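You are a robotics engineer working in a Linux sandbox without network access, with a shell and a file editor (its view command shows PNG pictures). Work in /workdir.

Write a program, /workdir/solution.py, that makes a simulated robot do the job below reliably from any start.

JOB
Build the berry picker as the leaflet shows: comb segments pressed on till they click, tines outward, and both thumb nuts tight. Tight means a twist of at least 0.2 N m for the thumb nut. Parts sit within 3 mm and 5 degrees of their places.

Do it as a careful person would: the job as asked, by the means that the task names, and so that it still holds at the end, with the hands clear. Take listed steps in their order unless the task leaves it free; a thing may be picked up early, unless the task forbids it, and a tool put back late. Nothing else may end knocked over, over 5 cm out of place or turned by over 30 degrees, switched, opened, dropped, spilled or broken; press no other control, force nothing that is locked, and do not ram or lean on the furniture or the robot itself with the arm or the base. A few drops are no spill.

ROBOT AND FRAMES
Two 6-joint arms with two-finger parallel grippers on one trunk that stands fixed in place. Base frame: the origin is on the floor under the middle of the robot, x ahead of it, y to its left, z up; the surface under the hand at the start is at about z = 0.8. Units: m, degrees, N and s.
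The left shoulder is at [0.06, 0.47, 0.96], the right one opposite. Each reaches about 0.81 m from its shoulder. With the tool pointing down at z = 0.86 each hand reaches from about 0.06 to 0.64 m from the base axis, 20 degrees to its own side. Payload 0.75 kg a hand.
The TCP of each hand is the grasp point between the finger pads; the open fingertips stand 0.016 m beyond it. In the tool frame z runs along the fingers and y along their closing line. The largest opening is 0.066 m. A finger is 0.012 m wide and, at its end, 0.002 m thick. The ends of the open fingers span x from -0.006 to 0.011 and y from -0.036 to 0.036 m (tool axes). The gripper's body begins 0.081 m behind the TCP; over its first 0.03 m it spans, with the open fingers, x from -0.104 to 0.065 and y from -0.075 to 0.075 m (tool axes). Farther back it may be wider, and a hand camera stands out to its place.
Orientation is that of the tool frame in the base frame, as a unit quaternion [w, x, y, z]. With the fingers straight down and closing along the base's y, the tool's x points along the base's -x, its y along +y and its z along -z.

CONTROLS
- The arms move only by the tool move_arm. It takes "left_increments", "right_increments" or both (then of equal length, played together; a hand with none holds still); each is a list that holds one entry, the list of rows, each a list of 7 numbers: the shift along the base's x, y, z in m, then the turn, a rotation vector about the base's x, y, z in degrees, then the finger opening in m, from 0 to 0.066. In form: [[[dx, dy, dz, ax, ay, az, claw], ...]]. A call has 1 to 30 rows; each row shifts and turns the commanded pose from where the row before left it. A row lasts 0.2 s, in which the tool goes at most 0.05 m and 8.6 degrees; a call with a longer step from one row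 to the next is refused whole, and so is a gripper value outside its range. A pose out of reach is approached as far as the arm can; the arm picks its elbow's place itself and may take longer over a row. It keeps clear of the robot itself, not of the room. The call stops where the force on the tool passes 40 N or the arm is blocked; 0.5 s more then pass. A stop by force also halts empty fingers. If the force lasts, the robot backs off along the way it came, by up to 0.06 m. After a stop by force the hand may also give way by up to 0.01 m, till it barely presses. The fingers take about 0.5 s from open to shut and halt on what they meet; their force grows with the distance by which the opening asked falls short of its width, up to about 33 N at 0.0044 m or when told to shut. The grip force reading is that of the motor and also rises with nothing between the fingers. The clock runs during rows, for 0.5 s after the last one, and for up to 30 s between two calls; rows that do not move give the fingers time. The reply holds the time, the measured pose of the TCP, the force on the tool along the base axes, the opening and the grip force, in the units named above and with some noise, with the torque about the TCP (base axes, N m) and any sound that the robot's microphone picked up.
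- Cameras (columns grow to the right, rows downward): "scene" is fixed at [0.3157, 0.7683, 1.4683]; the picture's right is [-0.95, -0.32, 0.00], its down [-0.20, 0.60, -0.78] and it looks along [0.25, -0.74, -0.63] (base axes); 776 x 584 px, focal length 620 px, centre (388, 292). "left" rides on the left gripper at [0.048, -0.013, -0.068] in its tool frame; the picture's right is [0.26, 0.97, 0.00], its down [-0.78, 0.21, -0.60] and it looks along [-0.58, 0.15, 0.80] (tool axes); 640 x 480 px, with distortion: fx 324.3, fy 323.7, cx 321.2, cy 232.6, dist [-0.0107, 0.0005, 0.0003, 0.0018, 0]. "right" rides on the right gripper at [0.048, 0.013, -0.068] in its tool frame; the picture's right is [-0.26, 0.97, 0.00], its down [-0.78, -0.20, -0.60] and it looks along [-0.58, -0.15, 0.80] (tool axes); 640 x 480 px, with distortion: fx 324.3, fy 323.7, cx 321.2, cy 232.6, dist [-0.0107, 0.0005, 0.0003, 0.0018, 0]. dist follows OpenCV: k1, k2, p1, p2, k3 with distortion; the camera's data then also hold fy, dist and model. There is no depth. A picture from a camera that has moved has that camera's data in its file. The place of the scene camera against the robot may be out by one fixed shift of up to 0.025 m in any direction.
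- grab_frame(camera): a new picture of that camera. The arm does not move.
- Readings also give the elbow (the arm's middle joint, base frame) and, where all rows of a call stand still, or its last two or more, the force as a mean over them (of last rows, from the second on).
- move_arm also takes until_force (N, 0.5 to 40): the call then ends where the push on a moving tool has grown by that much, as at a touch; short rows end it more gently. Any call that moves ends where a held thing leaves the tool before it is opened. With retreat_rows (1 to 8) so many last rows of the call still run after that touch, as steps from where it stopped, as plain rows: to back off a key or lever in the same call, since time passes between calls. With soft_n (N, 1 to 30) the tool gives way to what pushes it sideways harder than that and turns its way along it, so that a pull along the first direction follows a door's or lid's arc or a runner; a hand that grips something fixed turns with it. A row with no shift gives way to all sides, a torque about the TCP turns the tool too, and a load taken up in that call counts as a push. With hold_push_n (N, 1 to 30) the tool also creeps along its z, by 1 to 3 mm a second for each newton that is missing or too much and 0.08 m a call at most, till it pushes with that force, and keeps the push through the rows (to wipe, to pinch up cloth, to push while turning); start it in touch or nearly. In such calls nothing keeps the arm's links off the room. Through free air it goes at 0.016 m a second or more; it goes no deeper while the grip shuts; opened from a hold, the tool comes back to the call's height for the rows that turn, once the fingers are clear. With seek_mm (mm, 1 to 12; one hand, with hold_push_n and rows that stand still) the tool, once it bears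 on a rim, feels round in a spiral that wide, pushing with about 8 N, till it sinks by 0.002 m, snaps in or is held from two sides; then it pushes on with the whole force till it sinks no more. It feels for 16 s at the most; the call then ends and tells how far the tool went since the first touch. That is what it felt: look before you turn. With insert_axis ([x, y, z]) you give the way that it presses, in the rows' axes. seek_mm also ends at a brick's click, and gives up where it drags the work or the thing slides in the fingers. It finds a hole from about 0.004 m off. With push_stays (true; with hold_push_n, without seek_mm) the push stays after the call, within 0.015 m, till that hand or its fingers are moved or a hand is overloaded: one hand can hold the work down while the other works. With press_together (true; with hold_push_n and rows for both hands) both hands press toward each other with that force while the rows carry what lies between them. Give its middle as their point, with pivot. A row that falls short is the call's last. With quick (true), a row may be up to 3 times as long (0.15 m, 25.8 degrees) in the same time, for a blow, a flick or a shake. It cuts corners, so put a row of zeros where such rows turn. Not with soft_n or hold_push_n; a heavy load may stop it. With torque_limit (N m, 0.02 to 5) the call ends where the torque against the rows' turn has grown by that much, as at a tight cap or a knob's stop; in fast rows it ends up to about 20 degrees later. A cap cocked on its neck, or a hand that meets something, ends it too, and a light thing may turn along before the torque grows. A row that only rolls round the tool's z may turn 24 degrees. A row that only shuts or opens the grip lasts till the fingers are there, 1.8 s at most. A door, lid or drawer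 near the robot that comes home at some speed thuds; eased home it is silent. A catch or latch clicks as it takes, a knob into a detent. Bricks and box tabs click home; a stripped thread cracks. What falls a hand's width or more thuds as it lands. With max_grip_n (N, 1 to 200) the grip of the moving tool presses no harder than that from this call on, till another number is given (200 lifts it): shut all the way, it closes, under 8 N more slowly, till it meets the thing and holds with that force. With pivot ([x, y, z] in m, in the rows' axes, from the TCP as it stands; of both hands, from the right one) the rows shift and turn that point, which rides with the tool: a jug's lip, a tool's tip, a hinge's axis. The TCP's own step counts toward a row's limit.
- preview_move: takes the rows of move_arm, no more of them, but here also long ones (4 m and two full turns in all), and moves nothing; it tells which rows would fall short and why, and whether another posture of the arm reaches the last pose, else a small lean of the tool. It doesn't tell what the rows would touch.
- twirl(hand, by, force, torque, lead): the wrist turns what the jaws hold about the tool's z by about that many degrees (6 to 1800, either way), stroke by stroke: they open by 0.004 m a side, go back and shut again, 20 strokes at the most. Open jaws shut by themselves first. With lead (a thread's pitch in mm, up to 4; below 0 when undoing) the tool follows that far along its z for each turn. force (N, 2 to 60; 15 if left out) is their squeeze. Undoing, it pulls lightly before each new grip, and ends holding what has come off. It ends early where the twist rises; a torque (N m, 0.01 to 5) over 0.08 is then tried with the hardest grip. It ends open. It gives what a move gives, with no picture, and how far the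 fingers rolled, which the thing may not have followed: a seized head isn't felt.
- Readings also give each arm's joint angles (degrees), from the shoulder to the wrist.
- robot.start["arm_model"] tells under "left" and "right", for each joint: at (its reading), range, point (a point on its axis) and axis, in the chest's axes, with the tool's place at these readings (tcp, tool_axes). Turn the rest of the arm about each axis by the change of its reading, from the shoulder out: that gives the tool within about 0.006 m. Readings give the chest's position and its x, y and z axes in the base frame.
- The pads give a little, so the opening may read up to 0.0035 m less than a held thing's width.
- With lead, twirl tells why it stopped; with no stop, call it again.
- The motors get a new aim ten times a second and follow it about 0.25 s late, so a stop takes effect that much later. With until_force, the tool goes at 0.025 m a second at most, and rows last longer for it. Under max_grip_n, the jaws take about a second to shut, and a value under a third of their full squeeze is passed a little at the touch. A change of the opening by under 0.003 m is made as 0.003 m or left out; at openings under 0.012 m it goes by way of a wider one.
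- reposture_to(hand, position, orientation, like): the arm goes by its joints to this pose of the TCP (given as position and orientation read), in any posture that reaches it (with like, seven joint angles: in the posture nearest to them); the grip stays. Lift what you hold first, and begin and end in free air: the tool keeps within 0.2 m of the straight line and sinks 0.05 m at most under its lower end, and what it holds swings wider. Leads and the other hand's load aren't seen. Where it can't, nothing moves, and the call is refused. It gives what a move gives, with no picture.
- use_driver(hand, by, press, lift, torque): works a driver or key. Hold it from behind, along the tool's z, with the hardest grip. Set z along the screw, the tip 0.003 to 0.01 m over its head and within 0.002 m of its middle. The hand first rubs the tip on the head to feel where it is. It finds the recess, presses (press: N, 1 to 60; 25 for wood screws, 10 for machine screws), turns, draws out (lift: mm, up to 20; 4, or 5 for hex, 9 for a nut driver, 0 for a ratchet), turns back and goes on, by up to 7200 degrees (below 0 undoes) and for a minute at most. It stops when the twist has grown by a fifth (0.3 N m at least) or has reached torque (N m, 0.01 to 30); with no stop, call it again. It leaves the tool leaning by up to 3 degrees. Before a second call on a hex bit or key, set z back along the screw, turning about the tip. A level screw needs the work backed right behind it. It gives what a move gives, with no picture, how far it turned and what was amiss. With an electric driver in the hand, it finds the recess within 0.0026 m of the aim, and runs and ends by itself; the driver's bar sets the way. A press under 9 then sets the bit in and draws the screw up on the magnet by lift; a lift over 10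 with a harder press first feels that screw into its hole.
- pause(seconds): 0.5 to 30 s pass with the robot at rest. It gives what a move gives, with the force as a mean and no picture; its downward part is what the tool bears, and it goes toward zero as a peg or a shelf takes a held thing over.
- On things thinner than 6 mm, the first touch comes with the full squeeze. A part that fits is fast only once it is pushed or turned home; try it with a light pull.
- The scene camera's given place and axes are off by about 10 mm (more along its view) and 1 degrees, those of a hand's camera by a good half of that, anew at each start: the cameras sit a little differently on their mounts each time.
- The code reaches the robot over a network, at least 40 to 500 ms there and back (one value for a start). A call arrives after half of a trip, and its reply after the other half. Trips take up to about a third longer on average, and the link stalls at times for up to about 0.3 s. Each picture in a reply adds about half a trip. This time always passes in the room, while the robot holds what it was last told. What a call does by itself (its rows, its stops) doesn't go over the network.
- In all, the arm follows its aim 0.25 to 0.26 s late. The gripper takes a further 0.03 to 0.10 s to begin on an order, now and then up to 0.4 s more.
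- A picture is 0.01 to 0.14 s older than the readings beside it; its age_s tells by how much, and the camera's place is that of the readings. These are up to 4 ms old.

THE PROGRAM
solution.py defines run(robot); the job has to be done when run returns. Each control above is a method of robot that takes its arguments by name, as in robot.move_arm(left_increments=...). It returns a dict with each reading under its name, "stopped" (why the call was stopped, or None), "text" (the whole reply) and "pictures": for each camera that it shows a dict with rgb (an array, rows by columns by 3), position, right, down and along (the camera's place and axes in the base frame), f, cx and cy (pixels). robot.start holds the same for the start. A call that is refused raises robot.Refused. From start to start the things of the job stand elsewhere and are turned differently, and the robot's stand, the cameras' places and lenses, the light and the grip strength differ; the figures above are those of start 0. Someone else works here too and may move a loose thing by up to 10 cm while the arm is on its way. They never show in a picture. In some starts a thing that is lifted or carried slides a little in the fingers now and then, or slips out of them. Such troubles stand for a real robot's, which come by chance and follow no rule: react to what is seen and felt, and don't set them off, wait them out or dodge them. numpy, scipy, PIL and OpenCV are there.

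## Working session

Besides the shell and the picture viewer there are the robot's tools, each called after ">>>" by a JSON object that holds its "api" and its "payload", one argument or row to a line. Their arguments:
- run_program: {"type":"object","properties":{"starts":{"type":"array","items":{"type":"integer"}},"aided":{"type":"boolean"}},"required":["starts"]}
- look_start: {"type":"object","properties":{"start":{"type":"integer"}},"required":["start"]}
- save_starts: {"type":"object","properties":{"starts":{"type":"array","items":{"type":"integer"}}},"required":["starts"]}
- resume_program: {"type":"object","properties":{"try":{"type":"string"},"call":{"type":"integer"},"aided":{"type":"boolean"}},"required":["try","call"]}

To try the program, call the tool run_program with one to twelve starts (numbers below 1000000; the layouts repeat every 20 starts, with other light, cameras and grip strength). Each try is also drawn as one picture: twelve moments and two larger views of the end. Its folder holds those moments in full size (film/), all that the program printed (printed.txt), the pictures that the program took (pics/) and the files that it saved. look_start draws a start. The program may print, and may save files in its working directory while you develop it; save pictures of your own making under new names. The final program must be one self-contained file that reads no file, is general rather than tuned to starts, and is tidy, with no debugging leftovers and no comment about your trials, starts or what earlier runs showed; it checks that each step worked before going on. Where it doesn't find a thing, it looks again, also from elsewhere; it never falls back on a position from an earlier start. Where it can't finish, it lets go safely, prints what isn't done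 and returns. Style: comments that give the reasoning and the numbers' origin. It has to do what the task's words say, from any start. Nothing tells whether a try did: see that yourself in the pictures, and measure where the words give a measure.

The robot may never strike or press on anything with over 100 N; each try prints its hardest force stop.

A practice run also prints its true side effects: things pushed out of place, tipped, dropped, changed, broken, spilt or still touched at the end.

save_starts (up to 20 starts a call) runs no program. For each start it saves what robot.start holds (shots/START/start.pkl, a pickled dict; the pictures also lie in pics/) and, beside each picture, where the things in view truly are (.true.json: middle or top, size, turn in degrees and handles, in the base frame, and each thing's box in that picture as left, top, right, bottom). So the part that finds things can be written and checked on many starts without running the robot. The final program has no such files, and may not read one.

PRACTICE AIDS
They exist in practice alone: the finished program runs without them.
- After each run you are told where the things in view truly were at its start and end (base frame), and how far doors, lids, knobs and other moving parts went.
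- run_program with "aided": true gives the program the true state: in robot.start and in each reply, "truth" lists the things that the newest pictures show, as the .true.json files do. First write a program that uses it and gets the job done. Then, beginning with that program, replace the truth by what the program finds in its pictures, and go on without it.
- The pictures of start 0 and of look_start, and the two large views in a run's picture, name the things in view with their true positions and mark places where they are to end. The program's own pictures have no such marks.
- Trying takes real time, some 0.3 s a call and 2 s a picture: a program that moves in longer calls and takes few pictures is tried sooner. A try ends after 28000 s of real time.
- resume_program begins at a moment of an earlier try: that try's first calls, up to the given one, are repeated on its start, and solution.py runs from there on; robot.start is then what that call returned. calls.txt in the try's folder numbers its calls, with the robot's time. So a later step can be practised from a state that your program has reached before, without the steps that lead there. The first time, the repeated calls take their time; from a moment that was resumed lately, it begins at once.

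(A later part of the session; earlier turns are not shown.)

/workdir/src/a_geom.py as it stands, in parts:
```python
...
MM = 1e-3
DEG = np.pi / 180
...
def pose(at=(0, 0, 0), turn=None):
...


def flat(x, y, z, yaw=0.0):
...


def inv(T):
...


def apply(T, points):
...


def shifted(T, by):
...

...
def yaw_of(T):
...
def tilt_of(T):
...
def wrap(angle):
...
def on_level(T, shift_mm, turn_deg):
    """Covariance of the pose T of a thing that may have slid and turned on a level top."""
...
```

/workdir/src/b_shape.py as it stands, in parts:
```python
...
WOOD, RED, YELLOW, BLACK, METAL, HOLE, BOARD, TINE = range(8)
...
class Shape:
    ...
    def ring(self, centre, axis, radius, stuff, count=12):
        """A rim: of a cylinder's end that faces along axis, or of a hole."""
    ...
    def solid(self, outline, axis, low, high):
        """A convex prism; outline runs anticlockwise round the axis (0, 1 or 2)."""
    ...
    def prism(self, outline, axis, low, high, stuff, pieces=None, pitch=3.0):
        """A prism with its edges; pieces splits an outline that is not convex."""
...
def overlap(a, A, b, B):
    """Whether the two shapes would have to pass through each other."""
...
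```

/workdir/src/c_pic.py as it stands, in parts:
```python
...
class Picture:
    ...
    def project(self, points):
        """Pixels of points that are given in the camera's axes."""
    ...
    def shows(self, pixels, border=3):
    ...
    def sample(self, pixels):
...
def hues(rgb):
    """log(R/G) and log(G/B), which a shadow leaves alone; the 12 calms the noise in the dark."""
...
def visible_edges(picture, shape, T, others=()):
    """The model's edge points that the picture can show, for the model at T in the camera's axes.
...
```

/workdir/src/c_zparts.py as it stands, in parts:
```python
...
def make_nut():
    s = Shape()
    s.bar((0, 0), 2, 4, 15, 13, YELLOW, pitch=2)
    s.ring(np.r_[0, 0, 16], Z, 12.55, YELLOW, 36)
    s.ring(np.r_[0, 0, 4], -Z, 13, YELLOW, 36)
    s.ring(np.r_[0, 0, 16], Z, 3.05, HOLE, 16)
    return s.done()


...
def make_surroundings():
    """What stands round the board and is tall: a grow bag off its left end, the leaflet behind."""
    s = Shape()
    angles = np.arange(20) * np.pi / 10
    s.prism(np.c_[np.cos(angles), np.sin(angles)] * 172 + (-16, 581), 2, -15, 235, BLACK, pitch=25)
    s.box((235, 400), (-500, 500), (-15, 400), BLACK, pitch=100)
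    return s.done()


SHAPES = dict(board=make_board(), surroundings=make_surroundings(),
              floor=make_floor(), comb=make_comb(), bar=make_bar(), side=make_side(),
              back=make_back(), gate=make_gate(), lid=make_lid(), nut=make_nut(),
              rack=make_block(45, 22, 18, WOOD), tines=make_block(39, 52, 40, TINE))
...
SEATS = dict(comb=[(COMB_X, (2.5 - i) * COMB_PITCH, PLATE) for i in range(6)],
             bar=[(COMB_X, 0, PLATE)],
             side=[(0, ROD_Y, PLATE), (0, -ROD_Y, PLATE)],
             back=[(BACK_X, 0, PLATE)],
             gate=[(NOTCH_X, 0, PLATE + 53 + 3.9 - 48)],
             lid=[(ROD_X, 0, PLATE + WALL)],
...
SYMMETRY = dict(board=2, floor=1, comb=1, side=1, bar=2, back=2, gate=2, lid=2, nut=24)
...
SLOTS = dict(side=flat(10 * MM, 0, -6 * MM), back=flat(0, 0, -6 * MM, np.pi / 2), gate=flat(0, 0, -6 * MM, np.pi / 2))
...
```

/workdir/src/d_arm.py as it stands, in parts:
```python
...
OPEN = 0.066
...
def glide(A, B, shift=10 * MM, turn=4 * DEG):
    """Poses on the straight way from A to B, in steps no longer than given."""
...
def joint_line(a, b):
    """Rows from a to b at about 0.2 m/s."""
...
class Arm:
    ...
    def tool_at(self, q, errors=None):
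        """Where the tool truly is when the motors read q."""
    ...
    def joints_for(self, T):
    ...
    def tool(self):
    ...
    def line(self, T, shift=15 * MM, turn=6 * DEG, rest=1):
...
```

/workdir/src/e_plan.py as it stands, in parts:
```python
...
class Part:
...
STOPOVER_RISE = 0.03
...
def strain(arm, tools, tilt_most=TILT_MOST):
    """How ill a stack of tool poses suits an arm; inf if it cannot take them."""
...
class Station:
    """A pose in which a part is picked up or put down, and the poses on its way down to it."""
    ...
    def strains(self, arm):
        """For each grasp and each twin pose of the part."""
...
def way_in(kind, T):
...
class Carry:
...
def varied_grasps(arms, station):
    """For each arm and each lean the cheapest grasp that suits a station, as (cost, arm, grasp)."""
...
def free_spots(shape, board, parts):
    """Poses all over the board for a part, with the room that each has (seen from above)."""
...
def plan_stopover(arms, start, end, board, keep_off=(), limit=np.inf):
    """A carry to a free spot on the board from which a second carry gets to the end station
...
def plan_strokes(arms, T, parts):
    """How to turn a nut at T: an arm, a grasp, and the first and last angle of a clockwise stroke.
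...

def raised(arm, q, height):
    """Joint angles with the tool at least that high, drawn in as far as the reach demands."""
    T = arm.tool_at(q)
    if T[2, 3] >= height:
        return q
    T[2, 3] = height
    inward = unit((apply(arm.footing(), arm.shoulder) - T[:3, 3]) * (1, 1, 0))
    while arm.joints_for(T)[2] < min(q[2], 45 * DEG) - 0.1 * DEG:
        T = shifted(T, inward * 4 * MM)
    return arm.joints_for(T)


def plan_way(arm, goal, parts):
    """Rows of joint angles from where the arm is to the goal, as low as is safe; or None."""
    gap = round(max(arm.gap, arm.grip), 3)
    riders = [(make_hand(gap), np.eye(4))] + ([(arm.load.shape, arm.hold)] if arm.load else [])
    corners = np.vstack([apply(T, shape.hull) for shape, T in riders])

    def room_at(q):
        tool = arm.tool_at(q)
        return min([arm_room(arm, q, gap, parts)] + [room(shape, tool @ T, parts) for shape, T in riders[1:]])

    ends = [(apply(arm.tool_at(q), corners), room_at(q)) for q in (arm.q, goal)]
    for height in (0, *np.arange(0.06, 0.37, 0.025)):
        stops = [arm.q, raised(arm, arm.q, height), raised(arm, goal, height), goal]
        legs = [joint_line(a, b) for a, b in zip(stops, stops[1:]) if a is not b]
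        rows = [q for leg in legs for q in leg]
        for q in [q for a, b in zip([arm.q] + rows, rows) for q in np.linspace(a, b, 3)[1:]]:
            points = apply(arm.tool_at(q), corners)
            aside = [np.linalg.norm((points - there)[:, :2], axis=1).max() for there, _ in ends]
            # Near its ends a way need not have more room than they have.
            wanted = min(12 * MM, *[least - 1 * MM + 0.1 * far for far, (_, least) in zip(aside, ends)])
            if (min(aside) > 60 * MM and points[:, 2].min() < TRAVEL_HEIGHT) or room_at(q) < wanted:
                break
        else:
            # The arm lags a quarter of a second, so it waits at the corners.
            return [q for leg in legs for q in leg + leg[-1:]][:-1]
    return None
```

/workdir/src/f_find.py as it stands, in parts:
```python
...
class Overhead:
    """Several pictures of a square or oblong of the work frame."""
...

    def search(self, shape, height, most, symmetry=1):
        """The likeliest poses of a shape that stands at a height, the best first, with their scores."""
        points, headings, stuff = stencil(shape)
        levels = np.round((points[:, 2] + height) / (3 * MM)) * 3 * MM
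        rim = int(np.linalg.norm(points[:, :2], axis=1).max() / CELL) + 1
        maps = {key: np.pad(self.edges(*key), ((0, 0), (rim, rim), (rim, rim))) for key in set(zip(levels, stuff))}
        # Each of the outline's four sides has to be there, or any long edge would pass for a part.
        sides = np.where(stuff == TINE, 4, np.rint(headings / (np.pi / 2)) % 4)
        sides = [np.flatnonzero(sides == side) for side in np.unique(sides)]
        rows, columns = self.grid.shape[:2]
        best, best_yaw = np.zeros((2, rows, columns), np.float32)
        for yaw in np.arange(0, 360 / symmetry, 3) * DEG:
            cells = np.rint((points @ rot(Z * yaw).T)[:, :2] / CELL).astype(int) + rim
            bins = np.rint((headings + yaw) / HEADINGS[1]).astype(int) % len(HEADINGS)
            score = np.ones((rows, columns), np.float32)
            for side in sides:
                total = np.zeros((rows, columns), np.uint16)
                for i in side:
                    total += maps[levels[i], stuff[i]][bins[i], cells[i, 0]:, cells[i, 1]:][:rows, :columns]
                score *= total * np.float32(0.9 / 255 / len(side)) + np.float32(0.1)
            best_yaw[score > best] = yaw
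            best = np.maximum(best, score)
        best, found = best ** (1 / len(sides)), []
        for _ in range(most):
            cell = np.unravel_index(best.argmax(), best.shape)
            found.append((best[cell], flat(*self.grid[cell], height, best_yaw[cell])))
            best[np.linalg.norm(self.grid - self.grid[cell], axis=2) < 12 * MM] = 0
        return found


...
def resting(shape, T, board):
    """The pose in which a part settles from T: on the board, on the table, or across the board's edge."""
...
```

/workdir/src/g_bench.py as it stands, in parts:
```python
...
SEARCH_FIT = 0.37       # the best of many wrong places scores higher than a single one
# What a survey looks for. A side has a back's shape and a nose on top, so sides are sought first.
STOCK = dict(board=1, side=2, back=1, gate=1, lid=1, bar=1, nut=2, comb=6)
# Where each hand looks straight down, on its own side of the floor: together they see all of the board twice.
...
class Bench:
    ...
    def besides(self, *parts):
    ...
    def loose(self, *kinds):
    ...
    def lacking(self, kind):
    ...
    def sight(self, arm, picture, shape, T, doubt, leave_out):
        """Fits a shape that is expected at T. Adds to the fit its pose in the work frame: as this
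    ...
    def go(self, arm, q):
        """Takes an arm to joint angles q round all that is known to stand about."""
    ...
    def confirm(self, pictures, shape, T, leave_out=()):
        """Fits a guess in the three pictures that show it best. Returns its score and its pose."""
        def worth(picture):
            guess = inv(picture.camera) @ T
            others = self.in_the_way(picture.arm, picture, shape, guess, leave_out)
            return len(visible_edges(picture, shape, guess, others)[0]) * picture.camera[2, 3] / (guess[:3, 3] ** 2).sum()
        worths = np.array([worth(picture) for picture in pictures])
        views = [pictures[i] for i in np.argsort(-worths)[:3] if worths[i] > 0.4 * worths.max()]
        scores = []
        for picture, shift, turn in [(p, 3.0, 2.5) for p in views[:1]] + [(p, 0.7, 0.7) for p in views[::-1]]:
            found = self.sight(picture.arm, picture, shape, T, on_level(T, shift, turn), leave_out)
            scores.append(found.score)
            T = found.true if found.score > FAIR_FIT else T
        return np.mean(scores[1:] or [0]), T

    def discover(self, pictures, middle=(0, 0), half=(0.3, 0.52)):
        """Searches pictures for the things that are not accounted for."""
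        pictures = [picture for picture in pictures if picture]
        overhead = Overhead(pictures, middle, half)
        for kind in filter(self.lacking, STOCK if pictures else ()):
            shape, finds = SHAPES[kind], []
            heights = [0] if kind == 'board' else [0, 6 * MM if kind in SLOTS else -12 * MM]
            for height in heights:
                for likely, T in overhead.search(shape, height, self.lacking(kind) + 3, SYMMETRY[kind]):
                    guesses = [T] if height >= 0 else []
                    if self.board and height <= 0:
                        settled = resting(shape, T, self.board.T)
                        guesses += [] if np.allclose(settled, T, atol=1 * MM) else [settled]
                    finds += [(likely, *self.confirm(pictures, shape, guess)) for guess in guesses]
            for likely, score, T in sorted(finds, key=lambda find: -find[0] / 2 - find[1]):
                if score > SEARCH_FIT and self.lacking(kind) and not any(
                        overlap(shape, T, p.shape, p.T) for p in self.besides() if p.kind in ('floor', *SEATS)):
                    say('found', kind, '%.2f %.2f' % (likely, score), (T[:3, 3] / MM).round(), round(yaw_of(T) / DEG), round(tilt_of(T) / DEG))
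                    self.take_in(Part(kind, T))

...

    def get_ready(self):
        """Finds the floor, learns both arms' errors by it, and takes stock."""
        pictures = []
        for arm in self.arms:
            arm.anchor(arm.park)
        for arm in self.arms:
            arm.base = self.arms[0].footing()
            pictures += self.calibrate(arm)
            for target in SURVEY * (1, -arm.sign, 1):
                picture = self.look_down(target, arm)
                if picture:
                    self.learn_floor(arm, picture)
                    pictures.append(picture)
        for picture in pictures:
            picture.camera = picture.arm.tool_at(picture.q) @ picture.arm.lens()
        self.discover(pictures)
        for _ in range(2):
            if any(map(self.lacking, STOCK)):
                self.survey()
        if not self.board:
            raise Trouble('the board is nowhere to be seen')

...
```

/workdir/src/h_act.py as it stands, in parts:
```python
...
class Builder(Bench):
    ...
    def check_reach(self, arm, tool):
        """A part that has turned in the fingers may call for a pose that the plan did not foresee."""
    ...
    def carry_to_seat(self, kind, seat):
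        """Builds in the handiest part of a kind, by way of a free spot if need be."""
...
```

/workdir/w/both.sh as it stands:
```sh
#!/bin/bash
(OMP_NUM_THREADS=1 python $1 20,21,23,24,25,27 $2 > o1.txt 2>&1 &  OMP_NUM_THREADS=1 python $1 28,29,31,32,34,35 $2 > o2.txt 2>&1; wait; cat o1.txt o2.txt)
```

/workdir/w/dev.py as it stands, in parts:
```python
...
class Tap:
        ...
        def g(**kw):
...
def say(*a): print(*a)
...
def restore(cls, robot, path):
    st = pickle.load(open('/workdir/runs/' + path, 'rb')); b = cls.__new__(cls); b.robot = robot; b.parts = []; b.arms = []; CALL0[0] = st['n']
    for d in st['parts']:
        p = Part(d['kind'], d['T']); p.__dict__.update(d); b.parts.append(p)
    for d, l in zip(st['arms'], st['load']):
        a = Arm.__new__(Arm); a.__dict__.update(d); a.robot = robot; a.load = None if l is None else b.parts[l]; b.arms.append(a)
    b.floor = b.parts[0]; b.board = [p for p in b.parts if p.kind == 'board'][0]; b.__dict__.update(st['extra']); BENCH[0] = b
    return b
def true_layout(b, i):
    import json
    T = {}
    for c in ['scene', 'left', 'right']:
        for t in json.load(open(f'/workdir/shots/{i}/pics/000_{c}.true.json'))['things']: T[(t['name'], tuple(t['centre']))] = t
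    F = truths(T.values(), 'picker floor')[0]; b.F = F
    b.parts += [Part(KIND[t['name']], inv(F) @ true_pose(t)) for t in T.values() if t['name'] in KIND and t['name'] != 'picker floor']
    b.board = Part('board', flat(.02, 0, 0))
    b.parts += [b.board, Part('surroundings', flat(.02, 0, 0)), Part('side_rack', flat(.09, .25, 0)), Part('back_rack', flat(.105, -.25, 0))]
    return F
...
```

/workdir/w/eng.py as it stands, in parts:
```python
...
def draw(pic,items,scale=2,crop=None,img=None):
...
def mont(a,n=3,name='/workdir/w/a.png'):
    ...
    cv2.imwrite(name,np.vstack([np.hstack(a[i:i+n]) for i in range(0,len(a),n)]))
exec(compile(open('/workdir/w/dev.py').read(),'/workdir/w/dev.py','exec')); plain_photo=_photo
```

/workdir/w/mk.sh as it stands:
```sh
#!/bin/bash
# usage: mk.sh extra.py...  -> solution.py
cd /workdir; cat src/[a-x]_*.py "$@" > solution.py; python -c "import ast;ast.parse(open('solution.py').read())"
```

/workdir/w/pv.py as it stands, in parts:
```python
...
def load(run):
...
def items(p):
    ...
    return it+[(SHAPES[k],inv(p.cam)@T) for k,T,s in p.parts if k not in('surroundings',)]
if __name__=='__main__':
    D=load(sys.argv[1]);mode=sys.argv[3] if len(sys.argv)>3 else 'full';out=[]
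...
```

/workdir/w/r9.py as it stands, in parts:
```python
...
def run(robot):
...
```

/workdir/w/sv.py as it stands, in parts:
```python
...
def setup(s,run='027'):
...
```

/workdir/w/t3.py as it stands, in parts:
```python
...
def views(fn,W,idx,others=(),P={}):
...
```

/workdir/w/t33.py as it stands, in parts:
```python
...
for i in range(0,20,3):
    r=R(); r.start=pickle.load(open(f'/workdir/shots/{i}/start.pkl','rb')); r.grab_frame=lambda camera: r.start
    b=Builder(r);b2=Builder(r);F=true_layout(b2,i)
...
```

View /workdir/w/a.png

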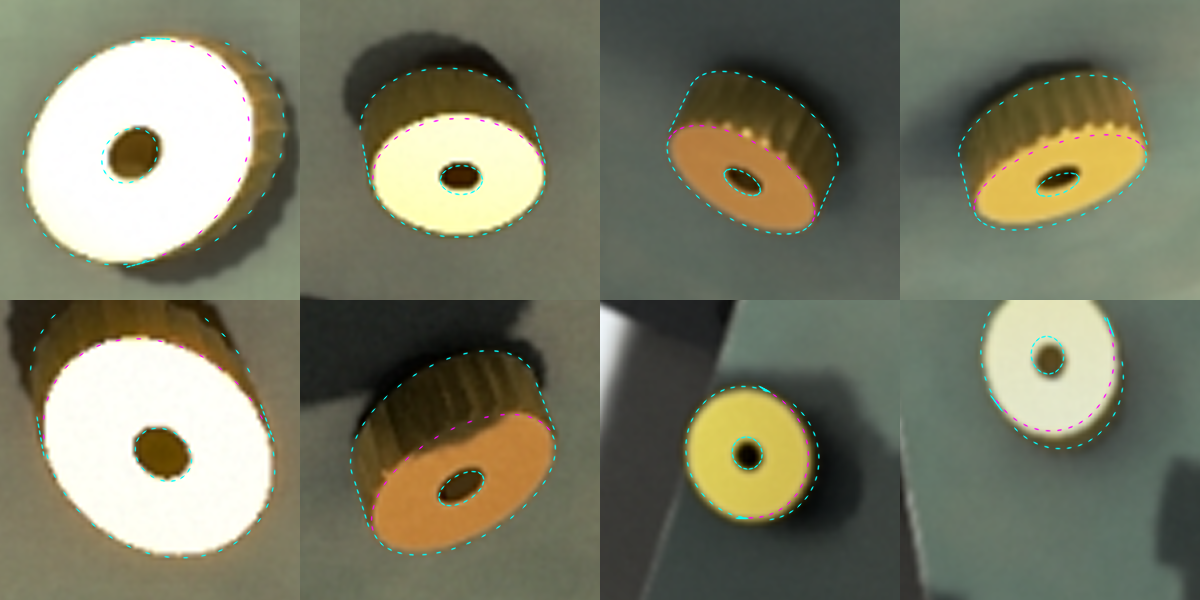

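```bash
cd /workdir && python - <<'EOF'
s=open('src/c_zparts.py').read()
s=s.replace('''    s.ring(np.r_[0, 0, 16], Z, 3.05, HOLE, 16)
''','''    s.ring(np.r_[0, 0, 16], Z, 3.05, HOLE, 16)
    s.solid([(-5, -5), (5, -5), (5, 5), (-5, 5)], 2, 0, 4)      # the hub on which it stands
''')
open('src/c_zparts.py','w').write(s)
s=open('src/g_bench.py').read()
old=s[s.index("    def discover("):s.index("    def get_ready")]
new='''    def finds_of(self, overhead, kind):
        """Places where a kind of thing seems to be, as (merit, kind, pose)."""
        shape, finds = SHAPES[kind], []
        for height in (4 * MM,) if kind in SLOTS else (0,) if kind == 'board' else (0, -12 * MM):
            for likely, T in overhead.search(shape, height, self.lacking(kind) + 4, SYMMETRY[kind]):
                T[2, 3] = 0
                if kind in SLOTS and overhead.greenness(T @ SLOTS[kind]) < 0.3:
                    guesses = [shifted(T, -Z * SLOTS[kind][2, 3])]
                else:
                    settled = resting(shape, T, self.board.T) if self.board else T
                    guesses = [T] * (height >= 0) + [settled] * (not np.allclose(settled, T, atol=1 * MM))
                for guess in guesses:
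                    score, T = self.confirm(overhead.pictures, shape, guess)
                    if score > SEARCH_FIT:
                        finds.append((score + likely / 2, kind, T))
        return finds

    def discover(self, pictures, middle=(0, 0), half=(0.3, 0.52)):
        """Searches pictures for the things that are not accounted for. A side and a back look much
        alike, so all kinds of part compete for each place."""
        overhead = Overhead([picture for picture in pictures if picture], middle, half)
        for kinds in (['board'], SEATS) if overhead.pictures else ():
            finds = [find for kind in filter(self.lacking, kinds) for find in self.finds_of(overhead, kind)]
            for merit, kind, T in sorted(finds, key=lambda find: -find[0]):
                if self.lacking(kind) and not any(overlap(SHAPES[kind], T, p.shape, p.T)
                                                  for p in self.besides() if p.kind in ('floor', *SEATS)):
                    say('found', kind, '%.2f' % merit, (T[:3, 3] / MM).round(), round(yaw_of(T) / DEG), round(tilt_of(T) / DEG))
                    self.take_in(Part(kind, T))
                else: say('      no', kind, '%.2f' % merit, (T[:3, 3] / MM).round(), round(yaw_of(T) / DEG), round(tilt_of(T) / DEG))

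    def take_in(self, part):
        self.parts.append(part)
        if part.kind == 'board':
            self.board, part.T = part, flat(*part.T[:2, 3], 0, wrap(2 * yaw_of(part.T)) / 2)
            self.parts.append(Part('surroundings', part.T))
        elif part.kind in SLOTS and part.T[2, 3] > 3 * MM:
            self.parts.append(Part('rack', part.T @ SLOTS[part.kind]))

'''
s=s.replace(old,new)
s=s.replace("# What a survey looks for. A side has a back's shape and a nose on top, so sides are sought first.\nSTOCK = dict(board=1, side=2, back=1, gate=1, lid=1, bar=1, nut=2, comb=6)","STOCK = dict({kind: len(seats) for kind, seats in SEATS.items()}, board=1)")
open('src/g_bench.py','w').write(s)
s=open('src/f_find.py').read()
s=s.replace('''    def search(self, shape''','''    def greenness(self, T):
        """The most that any picture shows of the green board along either side of a slot at T."""
        most = 0
        for picture, y in itertools.product(self.pictures, (-13, 13)):
            pixels = picture.project(apply(inv(picture.camera) @ T, np.linspace((-35, y, 6), (35, y, 6), 15) * MM))
            u, v, _ = hues(picture.sample(pixels[None])[0])
            most = max(most, np.mean(picture.shows(pixels) & (u < -0.03) & (v - u > 0.14)))
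        return most

    def search(self, shape''')
open('src/f_find.py','w').write(s)
EOF
cd w; sed -i 's/^eng.say=.*/eng.say=lambda *a:print(*a) if a[1] in ("side","back") else None/' t40.py; ./both.sh t40.py | tr -s ' ' | sed 's/\] .*$/]/' | tr '\n' ';' | sed 's/lacking \[[^]]*\];/&\n/g'; cat o1.txt o2.txt | grep lacking
```

```text
found side 0.82 [ 80. 219. 6.];found back 0.69 [ 131. -251. 6.];found side 0.66 [ 79. 280. 6.];20 lacking [];
found back 0.85 [ 131. -251. 6.];found side 0.74 [ 80. 220. 6.];found side 0.70 [ 80. 280. 6.]; no side 0.57 [ 132. -263. 6.];21 lacking [];
found back 1.07 [ 131. -251. 6.];found side 0.89 [ 80. 220. 6.];found side 0.88 [ 79. 280. 6.]; no side 0.70 [ 131. -239. 6.]; no side 0.62 [ 131. -262. 6.];23 lacking [];
found back 0.96 [ 130. -251. 6.];found side 0.86 [ 80. 220. 6.];found side 0.70 [ 80. 280. 6.]; no side 0.66 [ 131. -239. 6.];24 lacking [];
found side 0.89 [ 80. 221. 6.];found back 0.86 [ 130. -250. 6.];found side 0.85 [ 80. 280. 6.];25 lacking [];
found side 0.87 [ 80. 220. 6.];found back 0.77 [ 131. -251. 6.];found side 0.75 [ 80. 280. 6.]; no side 0.72 [ 80. 220. 6.];27 lacking [];
found side 0.87 [ 80. 220. 6.];found back 0.84 [ 131. -251. 6.];found side 0.73 [ 79. 281. 6.];28 lacking [];
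found side 0.87 [ 80. 220. 6.];found back 0.85 [ 131. -250. 6.]; no back 0.74 [ 131. -250. 6.];found side 0.70 [ 79. 281. 6.];29 lacking [];
found back 0.88 [ 131. -251. 6.];found side 0.84 [ 80. 280. 6.];found side 0.84 [ 80. 219. 6.];31 lacking [];
found back 0.89 [ 130. -251. 6.];found side 0.80 [ 80. 280. 6.];found side 0.78 [ 80. 222. 6.];32 lacking [];
found back 0.94 [ 131. -251. 6.]; no back 0.78 [ 131. -250. 6.];found side 0.75 [ 80. 221. 6.]; no back 0.72 [ 131. -251. 6.];found side 0.71 [ 80. 280. 6.]; no side 0.65 [ 131. -239. 6.];34 lacking [];
found back 0.76 [ 131. -250. 6.];found side 0.71 [ 80. 220. 6.];found side 0.69 [ 80. 280. 6.];35 lacking [];
20 lacking [] [] 34.0
21 lacking [] [] 33.9
23 lacking [] [] 33.5
24 lacking [] [] 31.9
25 lacking [] [] 33.8
27 lacking [] [('board', [1.0, -3.0, 0.0, 0.0, 0.0, -0.0])] 32.8
28 lacking [] [] 33.0
29 lacking [] [] 34.2
31 lacking [] [] 34.9
32 lacking [] [('board', [2.0, -4.0, 0.0, 0.0, 0.0, -1.0])] 32.9
34 lacking [] [] 34.7
35 lacking [] [] 33.0
```

```bash
cd /workdir && python - <<'EOF'
s=open('src/g_bench.py').read()
s=s.replace('''        for picture, shift, turn in [(p, 3.0, 2.5) for p in views[:1]] + [(p, 0.7, 0.7) for p in views[::-1]]:
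            found = self.sight(picture.arm, picture, shape, T, on_level(T, shift, turn), leave_out)
''','''        for picture, shift in [(p, 3.0) for p in views[:1]] + [(p, 0.7) for p in views[::-1]]:
            doubt = on_level(T, shift, shift * MM / max(shape.span, 0.06) / DEG)
            found = self.sight(picture.arm, picture, shape, T, doubt, leave_out)
''')
open('src/g_bench.py','w').write(s)
s=open('w/dev.py').read()
s=s.replace("Part('surroundings', flat(.02, 0, 0)), Part('side_rack', flat(.09, .25, 0)), Part('back_rack', flat(.105, -.25, 0))]","Part('surroundings', flat(.02, 0, 0))] + [Part('rack', p.T @ SLOTS[p.kind]) for p in b.parts if p.kind in SLOTS]")
open('w/dev.py','w').write(s)
EOF
cd w; cat > dry.py <<'EOF'
# plan-only dry run over layouts
from eng import *
import eng,sys,time,pickle
class R:
    pass
class Dry(Builder):
    def travel(s,arm,q):
        if plan_way(arm,q,s.besides()) is None: s.log.append('NOWAY')
        arm.q=q
    def pick(s,part,c):
        arm=c.arm;tool=c.start@c.grasp.T;arm.grip=arm.gap=OPEN
        s.go(arm,raised(arm,arm.joints_for(tool),tool[2,3]+.055))
        arm.load=part;arm.hold=inv(c.grasp.T);arm.gap=c.grasp.width;arm.grip=0;arm.q=arm.joints_for(shifted(tool,Z*.03))
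        s.log.append('%s%s%.0f'%(part.kind[:2],arm.name[0].upper(),c.cost))
    def put_down(s,arm,T):
        s.check_reach(arm,T@inv(arm.hold));s.go(arm,arm.joints_for(shifted(T@inv(arm.hold),Z*.03)));arm.load.T=T;arm.load=None;s.log[-1]+='>'
    def build_in(s,c,seat):
        arm=c.arm;p=arm.load;place=pose(seat[:3,3]);s.check_reach(arm,seat@inv(arm.hold))
        s.go(arm,arm.joints_for(way_in(p.kind,place)[0]@inv(place)@seat@inv(arm.hold)))
        arm.q=arm.joints_for(shifted(seat@inv(arm.hold),Z*.04));p.seat=p.T=seat;arm.load=None;arm.gap=arm.grip=arm.gap+.01;return p
eng.say=lambda *a:None
if __name__=='__main__':
  for i in map(int,sys.argv[1].split(',')):
    r=R();r.start=pickle.load(open(f'/workdir/shots/{i}/start.pkl','rb'));b=Dry(r);F=true_layout(b,i);b.log=[];t0=time.time()
    for a in b.arms: a.base=inv(F);a.q=a.park
    for kind,seats in SEATS.items():
        for seat in seats:
            try: b.carry_to_seat(kind,pose(np.array(seat)*MM))
            except Trouble as e:
                b.log.append('!!%s!!'%e)
                for a in b.arms: a.load=None
    print(i,' '.join(b.log),round(time.time()-t0),flush=True)
EOF
(OMP_NUM_THREADS=1 python dry.py 0,1,2,3,4,5,6,7,8,9 > o1.txt 2>&1 &  OMP_NUM_THREADS=1 python dry.py 10,11,12,13,14,15,16,17,18,19 > o2.txt 2>&1; wait; cat o1.txt o2.txt)
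```

```text
0 coL0 coL1 coL1 coL1 coL2 !!no way to bring a comb to its place!! baR0 siL1 siL0> siR2 baR1> baL5 gaR2 liR5 nuL4 nuR1 10
1 nuR0> coR0 coR3 coL0> coR1 coL0> coR1 coL0> coR1 coR5 baR0 siL0> siR2 siL1> siR0 baR7 gaR0 liR1 nuR1 nuR0 22
2 nuR0> coL0 coR1 coL1 coL1 coL2 coL3 baR0 siL1 siL0> siR1 baR3 gaR0 liR1 nuL1 nuR0 8
3 nuL0> coL0 coR1 coL1 coL1 coL3 coL2> coR1 baR0 siL1 siL0> siR1 baR3 gaR0 liR1 nuL1 nuR0 10
4 nuL0> coL0 coL1 coL1 coL2 coL0> coR1 coL1> coR1 baR0 siL1 siL0> siR2 baR3 gaR0 liR1 nuL1 nuR0 14
5 coR0 coL0> coR1 coL0> coR1 coL0> coR1 coL1> coR1 !!no way to bring a comb to its place!! baR0 siL1> siR4 siL2> siR1 !!no way to bring a back to its place!! gaR1 liR2 nuR3 nuL1> nuR0 21
6 coL0 coL1 coL1 coL1 coL1 coL2 baR1 siL0 siL2 baR0> baL0 NOWAY gaR2 liR0> liL3 nuL0 nuR1 8
7 coL0 coL1 coL1 coL1 coL1 coL1> coL1 baR0 siL0 siL0> siR2 baR0> baL2 gaR1 liR3 nuL0 nuR0 12
8 coL0 coL1 coL1 coL1 coL2 coL0> coR1 baR0 siL1 siL0> siR0 baR3 gaR0 liR1 nuR2 nuR0 10
9 coL0 coR1 coL1 coL1 coL2 coL1> coR1 baR0 siL1 siL0> siR0 baR3 gaR0 liR1 nuR2 !!no way to bring a nut to its place!! 7
10 nuR0> coL0 coL1 coL1 coL1 coR3 coL4 baR0 siL1 siL0> siR2 baR1> baL5 gaR2 liR5 nuL2 nuR1 12
11 nuL0> coR0 coL1 coL1 coL1 coL2 coL3 baR0 siL1 siL0> siR1 baR3 gaR0 liR1 nuL1 nuL0> nuR0 9
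12 nuR0> coL0 coL1 coL2 coL3 coL0> coR1 coL0> coR1 baR0 siL3 siL0> siR1 baR1> baL10 gaR0 liR2 nuL3 nuR0 17
13 coL0 coL1 coL1 coL1 coL1 coL1> coL1 baR1 siL0 siL2 baR0> baL0 NOWAY gaR2 liR0> liL3 nuL0 nuR1 13
14 coR0 coR1 coR2 coL0> coR1 coL0> coR1 coL0> coR1 baR0 siL1> siR1 siL2> siR0 baR1 gaR0 liR0 nuR0 nuR0 16
15 coL0 coL1 coL1 coL1 coL1 coL0> coL1 baR2 siL0 siL4 baR3> baL2 gaR0> gaL0 !!no way to bring a lid to its place!! nuL1 nuR2 10
16 nuL0> coR0 coL1 coL1 coL1 coL2 coL3 baR0 siL1 siL0> siR1 baR3 gaR0 liR1 nuL1 nuR0 10
17 coL0 coL1 coL1 coL1 coL2 coL5 baR0 siL1 siL0> siR2 baR1> baL5 gaR2 liR5 nuL3 nuR1 10
18 coR0 coL1 coL1 coL1 coL2 coL0> coR1 baR0 siL1 siL0> siR0 baR3 gaR0 liR1 nuR2 nuR0 9
19 coR0> coL0 coR1 coL1 coL2 coL2 coL0> coR1 baR0 siL1 siL0> siR0 baR3 gaR0 liR1 nuL1 nuR0 10
```

```bash
cd /workdir/w; cat > t42.py <<'EOF'
from dry import *
def upto(i,stop):
    r=R();r.start=pickle.load(open(f'/workdir/shots/{i}/start.pkl','rb'));b=Dry(r);F=true_layout(b,i);b.log=[]
    for a in b.arms: a.base=inv(F);a.q=a.park
    for kind,seats in SEATS.items():
        if kind==stop: return b
        for seat,p in zip(seats,b.loose(kind)): p.seat=p.T=pose(np.array(seat)*MM)
def show(b,st):
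    for arm in b.arms:
        print('   ',arm.name,[(round(c,1),g.lean,(g.point/MM).round()[:2].tolist(),int(g.T[:2,1].sum())) for c,a,g in varied_grasps([arm],st)], 'no-collision min',st.strains(arm).min().round(1))
if __name__=='__main__':
  for i,kind in [(15,'lid'),(5,'back'),(12,'back')]:
    b=upto(i,kind);p=b.loose(kind)[0];seat=pose(np.array(SEATS[kind][0])*MM)
    print(i,kind,p.T[:3,3],yaw_of(p.T)/DEG)
    st=Station(kind,p.T,b.besides(p));en=Station(kind,seat,b.besides(p),way_in(kind,seat));show(b,st);show(b,en)
    c=plan_stopover(b.arms,st,en,b.board.T);print(c[0],c[1] and c[1].end[:3,3])
  b=upto(5,'comb');p=max(b.loose('comb'),key=lambda p:p.T[1,3]);print(p.T[:3,3],yaw_of(p.T)/DEG);show(b,Station('comb',p.T,b.besides(*b.loose('comb'))))
  b=upto(6,'back');eng.say=print;b.carry_to_seat('back',pose(np.array(SEATS['back'][0])*MM));print(b.log)
EOF
python t42.py
```

```text
15 lid [-0.09 -0.28 -0.  ] 0.0
    left [] no-collision min inf
    right [(np.float64(0.0), 0, [0.0, 0.0], -1), (np.float64(0.0), 0, [0.0, 0.0], 1), (np.float64(0.2), 10, [0.0, 0.0], -1), (np.float64(0.2), -10, [0.0, 0.0], -1), (np.float64(0.2), -10, [0.0, 0.0], 1), (np.float64(0.2), 10, [0.0, 0.0], 1), (np.float64(0.8), -20, [0.0, 0.0], 1), (np.float64(0.8), 20, [0.0, 0.0], 1), (np.float64(0.8), 20, [0.0, 0.0], -1), (np.float64(0.8), -20, [0.0, 0.0], -1), (np.float64(1.9), -30, [0.0, 0.0], 1), (np.float64(1.9), 30, [0.0, 0.0], 1), (np.float64(1.9), -30, [0.0, 0.0], -1), (np.float64(1.9), 30, [0.0, 0.0], -1), (np.float64(3.3), -40, [0.0, 0.0], 1), (np.float64(3.3), 40, [0.0, 0.0], -1), (np.float64(3.3), 40, [0.0, 0.0], 1), (np.float64(3.3), -40, [0.0, 0.0], -1)] no-collision min 0.0
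    left [(np.float64(1.0), 20, [0.0, 0.0], -1), (np.float64(1.0), 20, [0.0, 0.0], 1), (np.float64(1.2), -20, [0.0, 0.0], 1), (np.float64(1.2), -20, [0.0, 0.0], -1), (np.float64(1.9), -30, [0.0, 0.0], -1), (np.float64(1.9), -30, [0.0, 0.0], 1), (np.float64(1.9), 30, [0.0, 0.0], -1), (np.float64(1.9), 30, [0.0, 0.0], 1), (np.float64(2.0), 10, [20.0, 0.0], 1), (np.float64(2.0), 10, [-20.0, 0.0], -1), (np.float64(2.8), -10, [20.0, 0.0], -1), (np.float64(2.8), -10, [-20.0, 0.0], 1), (np.float64(3.3), -40, [0.0, 0.0], -1), (np.float64(3.3), 40, [0.0, 0.0], 1), (np.float64(3.3), 40, [0.0, 0.0], -1), (np.float64(3.3), -40, [0.0, 0.0], 1)] no-collision min 0.6
    right [] no-collision min inf
inf None
5 back [ 0.13 -0.25  0.01] 0.0
    left [] no-collision min inf
    right [] no-collision min inf
    left [] no-collision min inf
    right [] no-collision min inf
inf None
12 back [ 0.13 -0.25  0.01] 0.0
    left [] no-collision min inf
    right [(np.float64(0.3), 10, [0.0, 0.0], -1), (np.float64(0.3), 10, [0.0, 0.0], 1), (np.float64(0.4), -10, [0.0, 0.0], 1), (np.float64(0.4), -10, [0.0, 0.0], -1), (np.float64(0.6), 0, [0.0, 15.0], -1), (np.float64(0.6), 0, [0.0, -15.0], 1), (np.float64(0.8), 20, [0.0, 0.0], 1), (np.float64(0.8), 20, [0.0, 0.0], -1), (np.float64(0.8), -20, [0.0, 0.0], -1), (np.float64(0.8), -20, [0.0, 0.0], 1), (np.float64(1.9), 30, [0.0, 0.0], 1), (np.float64(1.9), 30, [0.0, 0.0], -1), (np.float64(1.9), -30, [0.0, 0.0], -1), (np.float64(1.9), -30, [0.0, 0.0], 1), (np.float64(3.3), 40, [0.0, 0.0], -1), (np.float64(3.3), -40, [0.0, 0.0], 1), (np.float64(3.3), 40, [0.0, 0.0], 1), (np.float64(3.3), -40, [0.0, 0.0], -1)] no-collision min 0.1
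    left [(np.float64(6.5), -40, [0.0, -30.0], -1), (np.float64(6.5), -40, [0.0, 30.0], 1)] no-collision min 4.4
    right [] no-collision min inf
11.034618314107217 [-0.14  0.11  0.  ]
[-0.02  0.41 -0.01] 3.0
    left [] no-collision min 0.0
    right [] no-collision min inf
carry back right stopover 3.6 lean 5 [ 0.13 -0.25  0.01] [-0.16 -0.13  0.  ]
carry back left direct 0.5 lean 5 [-0.16 -0.13  0.  ] [0.06 0.   0.01]
['baR0>', 'baL0', 'NOWAY']
```

```bash
cd /workdir/w && cat > t43.py <<'EOF'
from sv import *
b,P,top,tr,oth=setup(25)
print({k:(v[:3,3]*1000).round() for k,v in oth.items()});print([t for t in b.truth0 if 'bag' in t['name']])
T=max([T for k,T in tr if k=='comb'],key=lambda T:T[1,3]);out=[]
for p in P:
    g=inv(p.camera)@T
    if len(visible_edges(p,SHAPES['comb'],g)[0])>60:
        print(p.camera[:3,3]);p.rgb=(p.rgb/255)**.6*255
        im=draw(p,[(SHAPES['comb'],g)],1)
        for z,c in ((-.015,(0,0,255)),(.235,(0,255,0))):
            for a in np.arange(0,360,2)*DEG:
                px=p.project(apply(inv(p.camera),(.004+.172*np.cos(a),.581+.172*np.sin(a),z)));cv2.circle(im,tuple(px.astype(int)),1,c,-1)
        out.append(im)
mont(out[-3:],3)
EOF
sed -i "s/    for d in st\['parts'\]:/    for d in [d for d in st['parts'] if d['kind'] in SHAPES]:/" dev.py; python t43.py
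```

```text
{'grow bag rim': array([  4., 581., 169.]), 'open grow bag': array([  4., 581.,  52.]), 'picker work board': array([ 20.,   0., -17.]), 'side wall block': array([ 90., 250.,   0.]), 'back wall block': array([ 105., -250.,    0.]), 'potting scoop': array([ 210., -475.,   -3.])}
[{'name': 'grow bag rim', 'centre': [0.529, 0.486, 0.993], 'corners': [[0.692, 0.526, 1.035], [0.51, 0.647, 0.949], [0.356, 0.507, 1.037], [0.549, 0.318, 1.034]], 'top_z': 1.046}, {'name': 'open grow bag', 'centre': [0.529, 0.486, 0.876], 'size': [0.334, 0.335, 0.153], 'yaw': -90.0, 'tilt': 0, 'foot_top_z': [0.8, 0.953]}]
[-0.2  -0.04  0.19]
[0.03 0.14 0.3 ]
[-0.12  0.32  0.3 ]
[0.07 0.32 0.3 ]
[ 0.03 -0.19  0.19]
```

View /workdir/w/a.png

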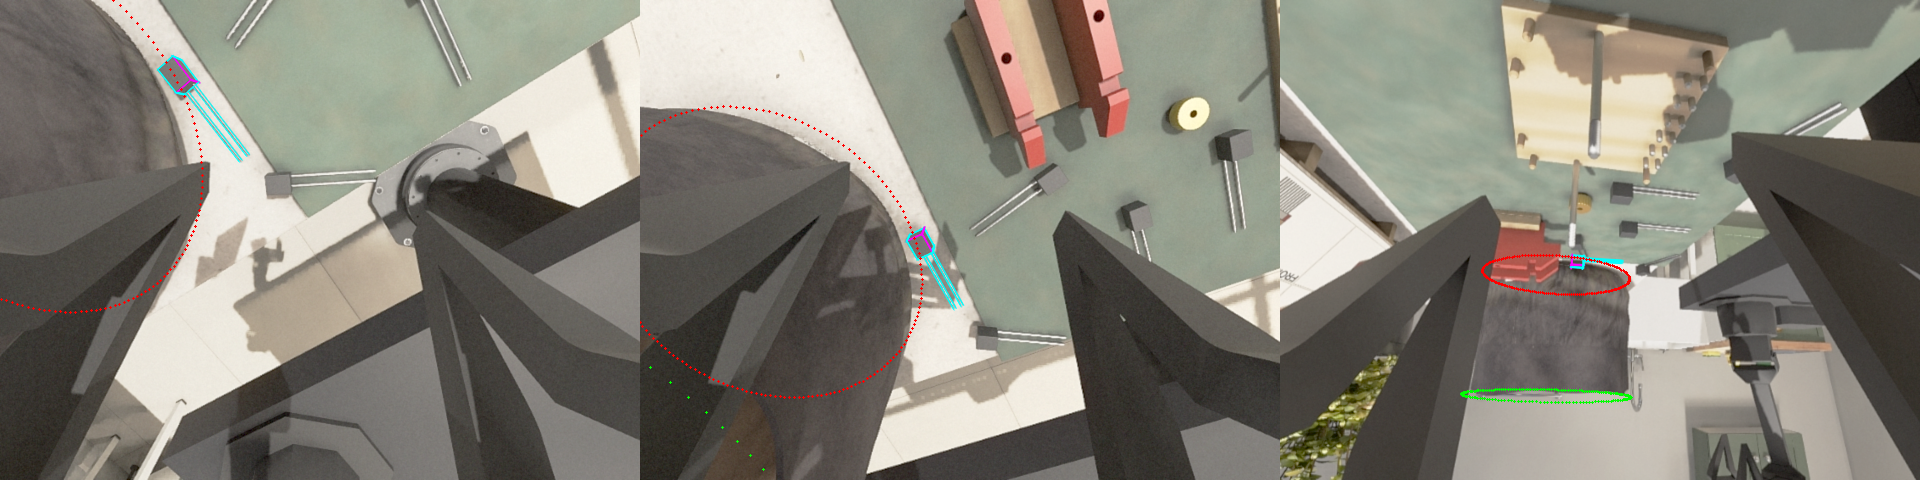

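```bash
cd /workdir && python - <<'EOF'
s=open('src/c_zparts.py').read()
s=s.replace('''    s.prism(np.c_[np.cos(angles), np.sin(angles)] * 172 + (-16, 581), 2, -15, 235, BLACK, pitch=25)
''','''    for radius, low, high in ((158, -15, 75), (172, 75, 235)):
        s.prism(np.c_[np.cos(angles), np.sin(angles)] * radius + (-16, 581), 2, low, high, BLACK, pitch=25)
''')
open('src/c_zparts.py','w').write(s)
s=open('src/e_plan.py').read()
s=s.replace('''def raised(arm, q, height):
    """Joint angles with the tool at least that high, drawn in as far as the reach demands."""''','''def raised(arm, q, height, aslant=False):
    """Joint angles with the tool at least that high, drawn in as far as the reach demands.
    It rises straight, or aslant: back along its fingers."""''')
s=s.replace('''    T[2, 3] = height
    inward''','''    way = T[:3, 2] / min(T[2, 2], -0.7) if aslant else Z
    T[:3, 3] += np.r_[way[:2], 1] * (height - T[2, 3])
    inward''')
s=s.replace('''    for height in (0, *np.arange(0.06, 0.37, 0.025)):
        stops = [arm.q, raised(arm, arm.q, height), raised(arm, goal, height), goal]
''','''    for leave, arrive, height in itertools.product((False, True), (False, True), (0, *np.arange(0.06, 0.37, 0.025))):
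        stops = [arm.q, raised(arm, arm.q, height, leave), raised(arm, goal, height, arrive), goal]
''')
open('src/e_plan.py','w').write(s)
EOF
cd w; cat > t44.py <<'EOF'
from t42 import *
b=upto(5,'comb');p=max(b.loose('comb'),key=lambda p:p.T[1,3]);print(p.T[:3,3],yaw_of(p.T)/DEG);show(b,Station('comb',p.T,b.besides(*b.loose('comb'))))
b=upto(6,'back');eng.say=print
import inspect
src=open('/workdir/src/e_plan.py').read();src=src[src.index('def plan_way'):].replace("                break\n","                print(leave,arrive,round(height,3),np.round(aside,3),round(points[:,2].min(),3),round(room_at(q),4),round(wanted,4)) if arm.load and arm.name=='left' and not leave and not arrive else 0;break\n")
import dry;exec(src,eng.__dict__);dry.plan_way=eng.plan_way
b.carry_to_seat('back',pose(np.array(SEATS['back'][0])*MM));print(b.log)
b=upto(15,'lid');p=b.loose('lid')[0];seat=pose(np.array(SEATS['lid'][0])*MM)
st=Station('lid',p.T,b.besides(p));en=Station('lid',seat,b.besides(p),way_in('lid',seat))
spots,rooms=free_spots(SHAPES['lid'],b.board.T,st.parts)
h=sum(np.min([cost + strain(arm, shifted(spots @ grasp.T, Z * STOPOVER_RISE)) for cost, arm, grasp in varied_grasps(b.arms, s)],axis=0) for s in (st,en))
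for r in (.002,.006,.012): i=np.argmin(np.where(rooms>r,h,np.inf));print(r,(np.isfinite(h)&(rooms>r)).sum(),h[i],spots[i][:3,3],yaw_of(spots[i])/DEG)
print([(p.kind,p.T[:2,3]) for p in b.loose()])
EOF
python t44.py
```

```text
[-0.02  0.41 -0.01] 3.0
    left [(np.float64(4.7), 40, [0.0, 0.0], 1)] no-collision min 0.0
    right [] no-collision min inf
carry back right stopover 3.6 lean 5 [ 0.13 -0.25  0.01] [-0.16 -0.13  0.  ]
carry back left direct 0.5 lean 5 [-0.16 -0.13  0.  ] [0.06 0.   0.01]
False False 0 [0.07 0.2 ] 0.043 0.02 0.012
False False 0.06 [0.07 0.2 ] 0.043 0.02 0.012
False False 0.085 [0.07 0.2 ] 0.043 0.02 0.012
False False 0.11 [0.07 0.2 ] 0.061 0.02 0.012
False False 0.135 [0.07 0.2 ] 0.079 0.02 0.012
False False 0.16 [0.2  0.07] 0.103 0.009 0.012
False False 0.185 [0.26 0.  ] 0.094 0.0062 0.009
False False 0.21 [0.26 0.01] 0.101 0.0068 0.0093
False False 0.235 [0.26 0.01] 0.099 0.0054 0.0093
False False 0.26 [0.26 0.01] 0.099 0.0046 0.0092
False False 0.285 [0.26 0.01] 0.098 0.0044 0.0092
False False 0.31 [0.26 0.01] 0.101 0.0072 0.0093
False False 0.335 [0.26 0.01] 0.101 0.0068 0.0093
False False 0.36 [0.26 0.01] 0.101 0.0066 0.0093
['baR0>', 'baL0', 'NOWAY']
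0.002 6 7.172884370458553 [ 0.01 -0.13  0.  ] 100.0
0.006 2 7.587088808017311 [ 0.01 -0.15  0.  ] 100.0
0.012 0 inf [-0.13 -0.3   0.  ] 0.0
[('lid', array([-0.09, -0.28])), ('nut', array([-0.08, -0.17])), ('nut', array([-0.1, -0.1]))]
```

```bash
cd /workdir && python - <<'EOF'
s=open('src/e_plan.py').read()
s=s.replace('''        legs = [joint_line(a, b) for a, b in zip(stops, stops[1:]) if a is not b]
''','''        legs = [line(a, b) for line, a, b in zip((straight, joint_line, straight), stops, stops[1:]) if a is not b]
''').replace('''    ends = [(apply(arm.tool_at(q)''','''    def straight(a, b):
        return list(arm.joints_for(glide(arm.tool_at(a), arm.tool_at(b), 30 * MM)))

    ends = [(apply(arm.tool_at(q)''')
open('src/e_plan.py','w').write(s)
EOF
cd w; cat > t45.py <<'EOF'
from t42 import *
B={k:upto(2,k) for k in ('comb','side','back','gate','lid','nut')}
for x in (.385,.405,.425,.435,.455,.485):
  o=[]
  for y in (-.095,-.07,-.045,-.02,.005,.03,.055):
    c=''
    for kind,b in B.items():
        if kind in('comb','side','gate'): continue
        for a in b.arms: a.base=pose((-x,-y,-.815))
        parts=[p for p in b.parts if p.seat is not None or p.kind in('floor','board')]
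        if kind=='nut':
            for seat in SEATS[kind]:
                pl=plan_strokes(b.arms,pose(np.array(seat)*MM+Z*.0015),parts);c+=' %d/%d'%(abs(pl[1].lean),round((pl[2]-pl[3])/DEG))
            continue
        seat=pose(np.array(SEATS[kind][0])*MM);en=Station(kind,seat,parts,way_in(kind,seat))
        c+=' '+kind[0]+','.join('%.0f'%min([g[0] for g in varied_grasps([a],en)]+[9]) for a in b.arms)
    o.append(c.ljust(24))
  print(x,'|'.join(o))
EOF
python t45.py
```

```text
0.385  b3,0 l9,0 0/180 0/180  | b3,0 l5,0 10/135 0/180 | b2,0 l3,0 5/165 0/180  | b1,1 l2,0 0/180 0/180  | b1,2 l1,1 0/180 0/180  | b0,5 l0,2 0/180 0/180  | b0,9 l0,4 0/180 10/135 
0.405  b6,0 l9,0 5/165 0/180  | b3,0 l9,0 15/135 0/180 | b2,1 l4,0 15/135 0/180 | b1,2 l2,1 5/180 0/180  | b1,4 l1,1 0/180 0/180  | b0,9 l0,3 0/180 5/165  | b0,9 l0,4 0/180 15/135 
0.425  b6,0 l9,0 10/135 0/180 | b5,1 l9,0 15/105 0/180 | b3,2 l4,0 20/135 0/180 | b2,5 l3,1 10/150 0/180 | b1,9 l2,2 0/180 5/180  | b1,9 l1,3 0/180 15/135 | b0,9 l0,5 0/180 20/105 
0.435  b7,0 l9,0 15/120 0/180 | b5,1 l9,0 20/105 0/180 | b3,4 l5,1 20/105 0/180 | b2,7 l3,1 15/135 0/180 | b1,9 l2,2 5/180 5/180  | b1,9 l1,4 0/180 15/120 | b0,9 l0,6 0/180 20/105 
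0.455  b9,2 l9,0 20/120 0/180 | b7,3 l9,0 20/90 0/180  | b5,9 l6,1 25/105 0/180 | b3,9 l4,2 20/120 5/180 | b2,9 l2,3 10/150 15/120| b1,9 l1,4 5/180 20/120 | b1,9 l1,9 0/180 25/90  
0.485  b9,9 l9,1 20/90 0/180  | b9,9 l9,1 25/90 0/180  | b9,9 l9,2 25/90 5/165  | b6,9 l5,2 20/90 15/120 | b4,9 l3,4 20/120 25/120| b3,9 l2,6 15/135 25/90 | b2,9 l1,9 5/180 30/90  
```

```bash
cd /workdir
w/mk.sh w/dev.py w/r9.py; python -m pyflakes solution.py 2>/dev/null | head
```

```text
(no output)
```

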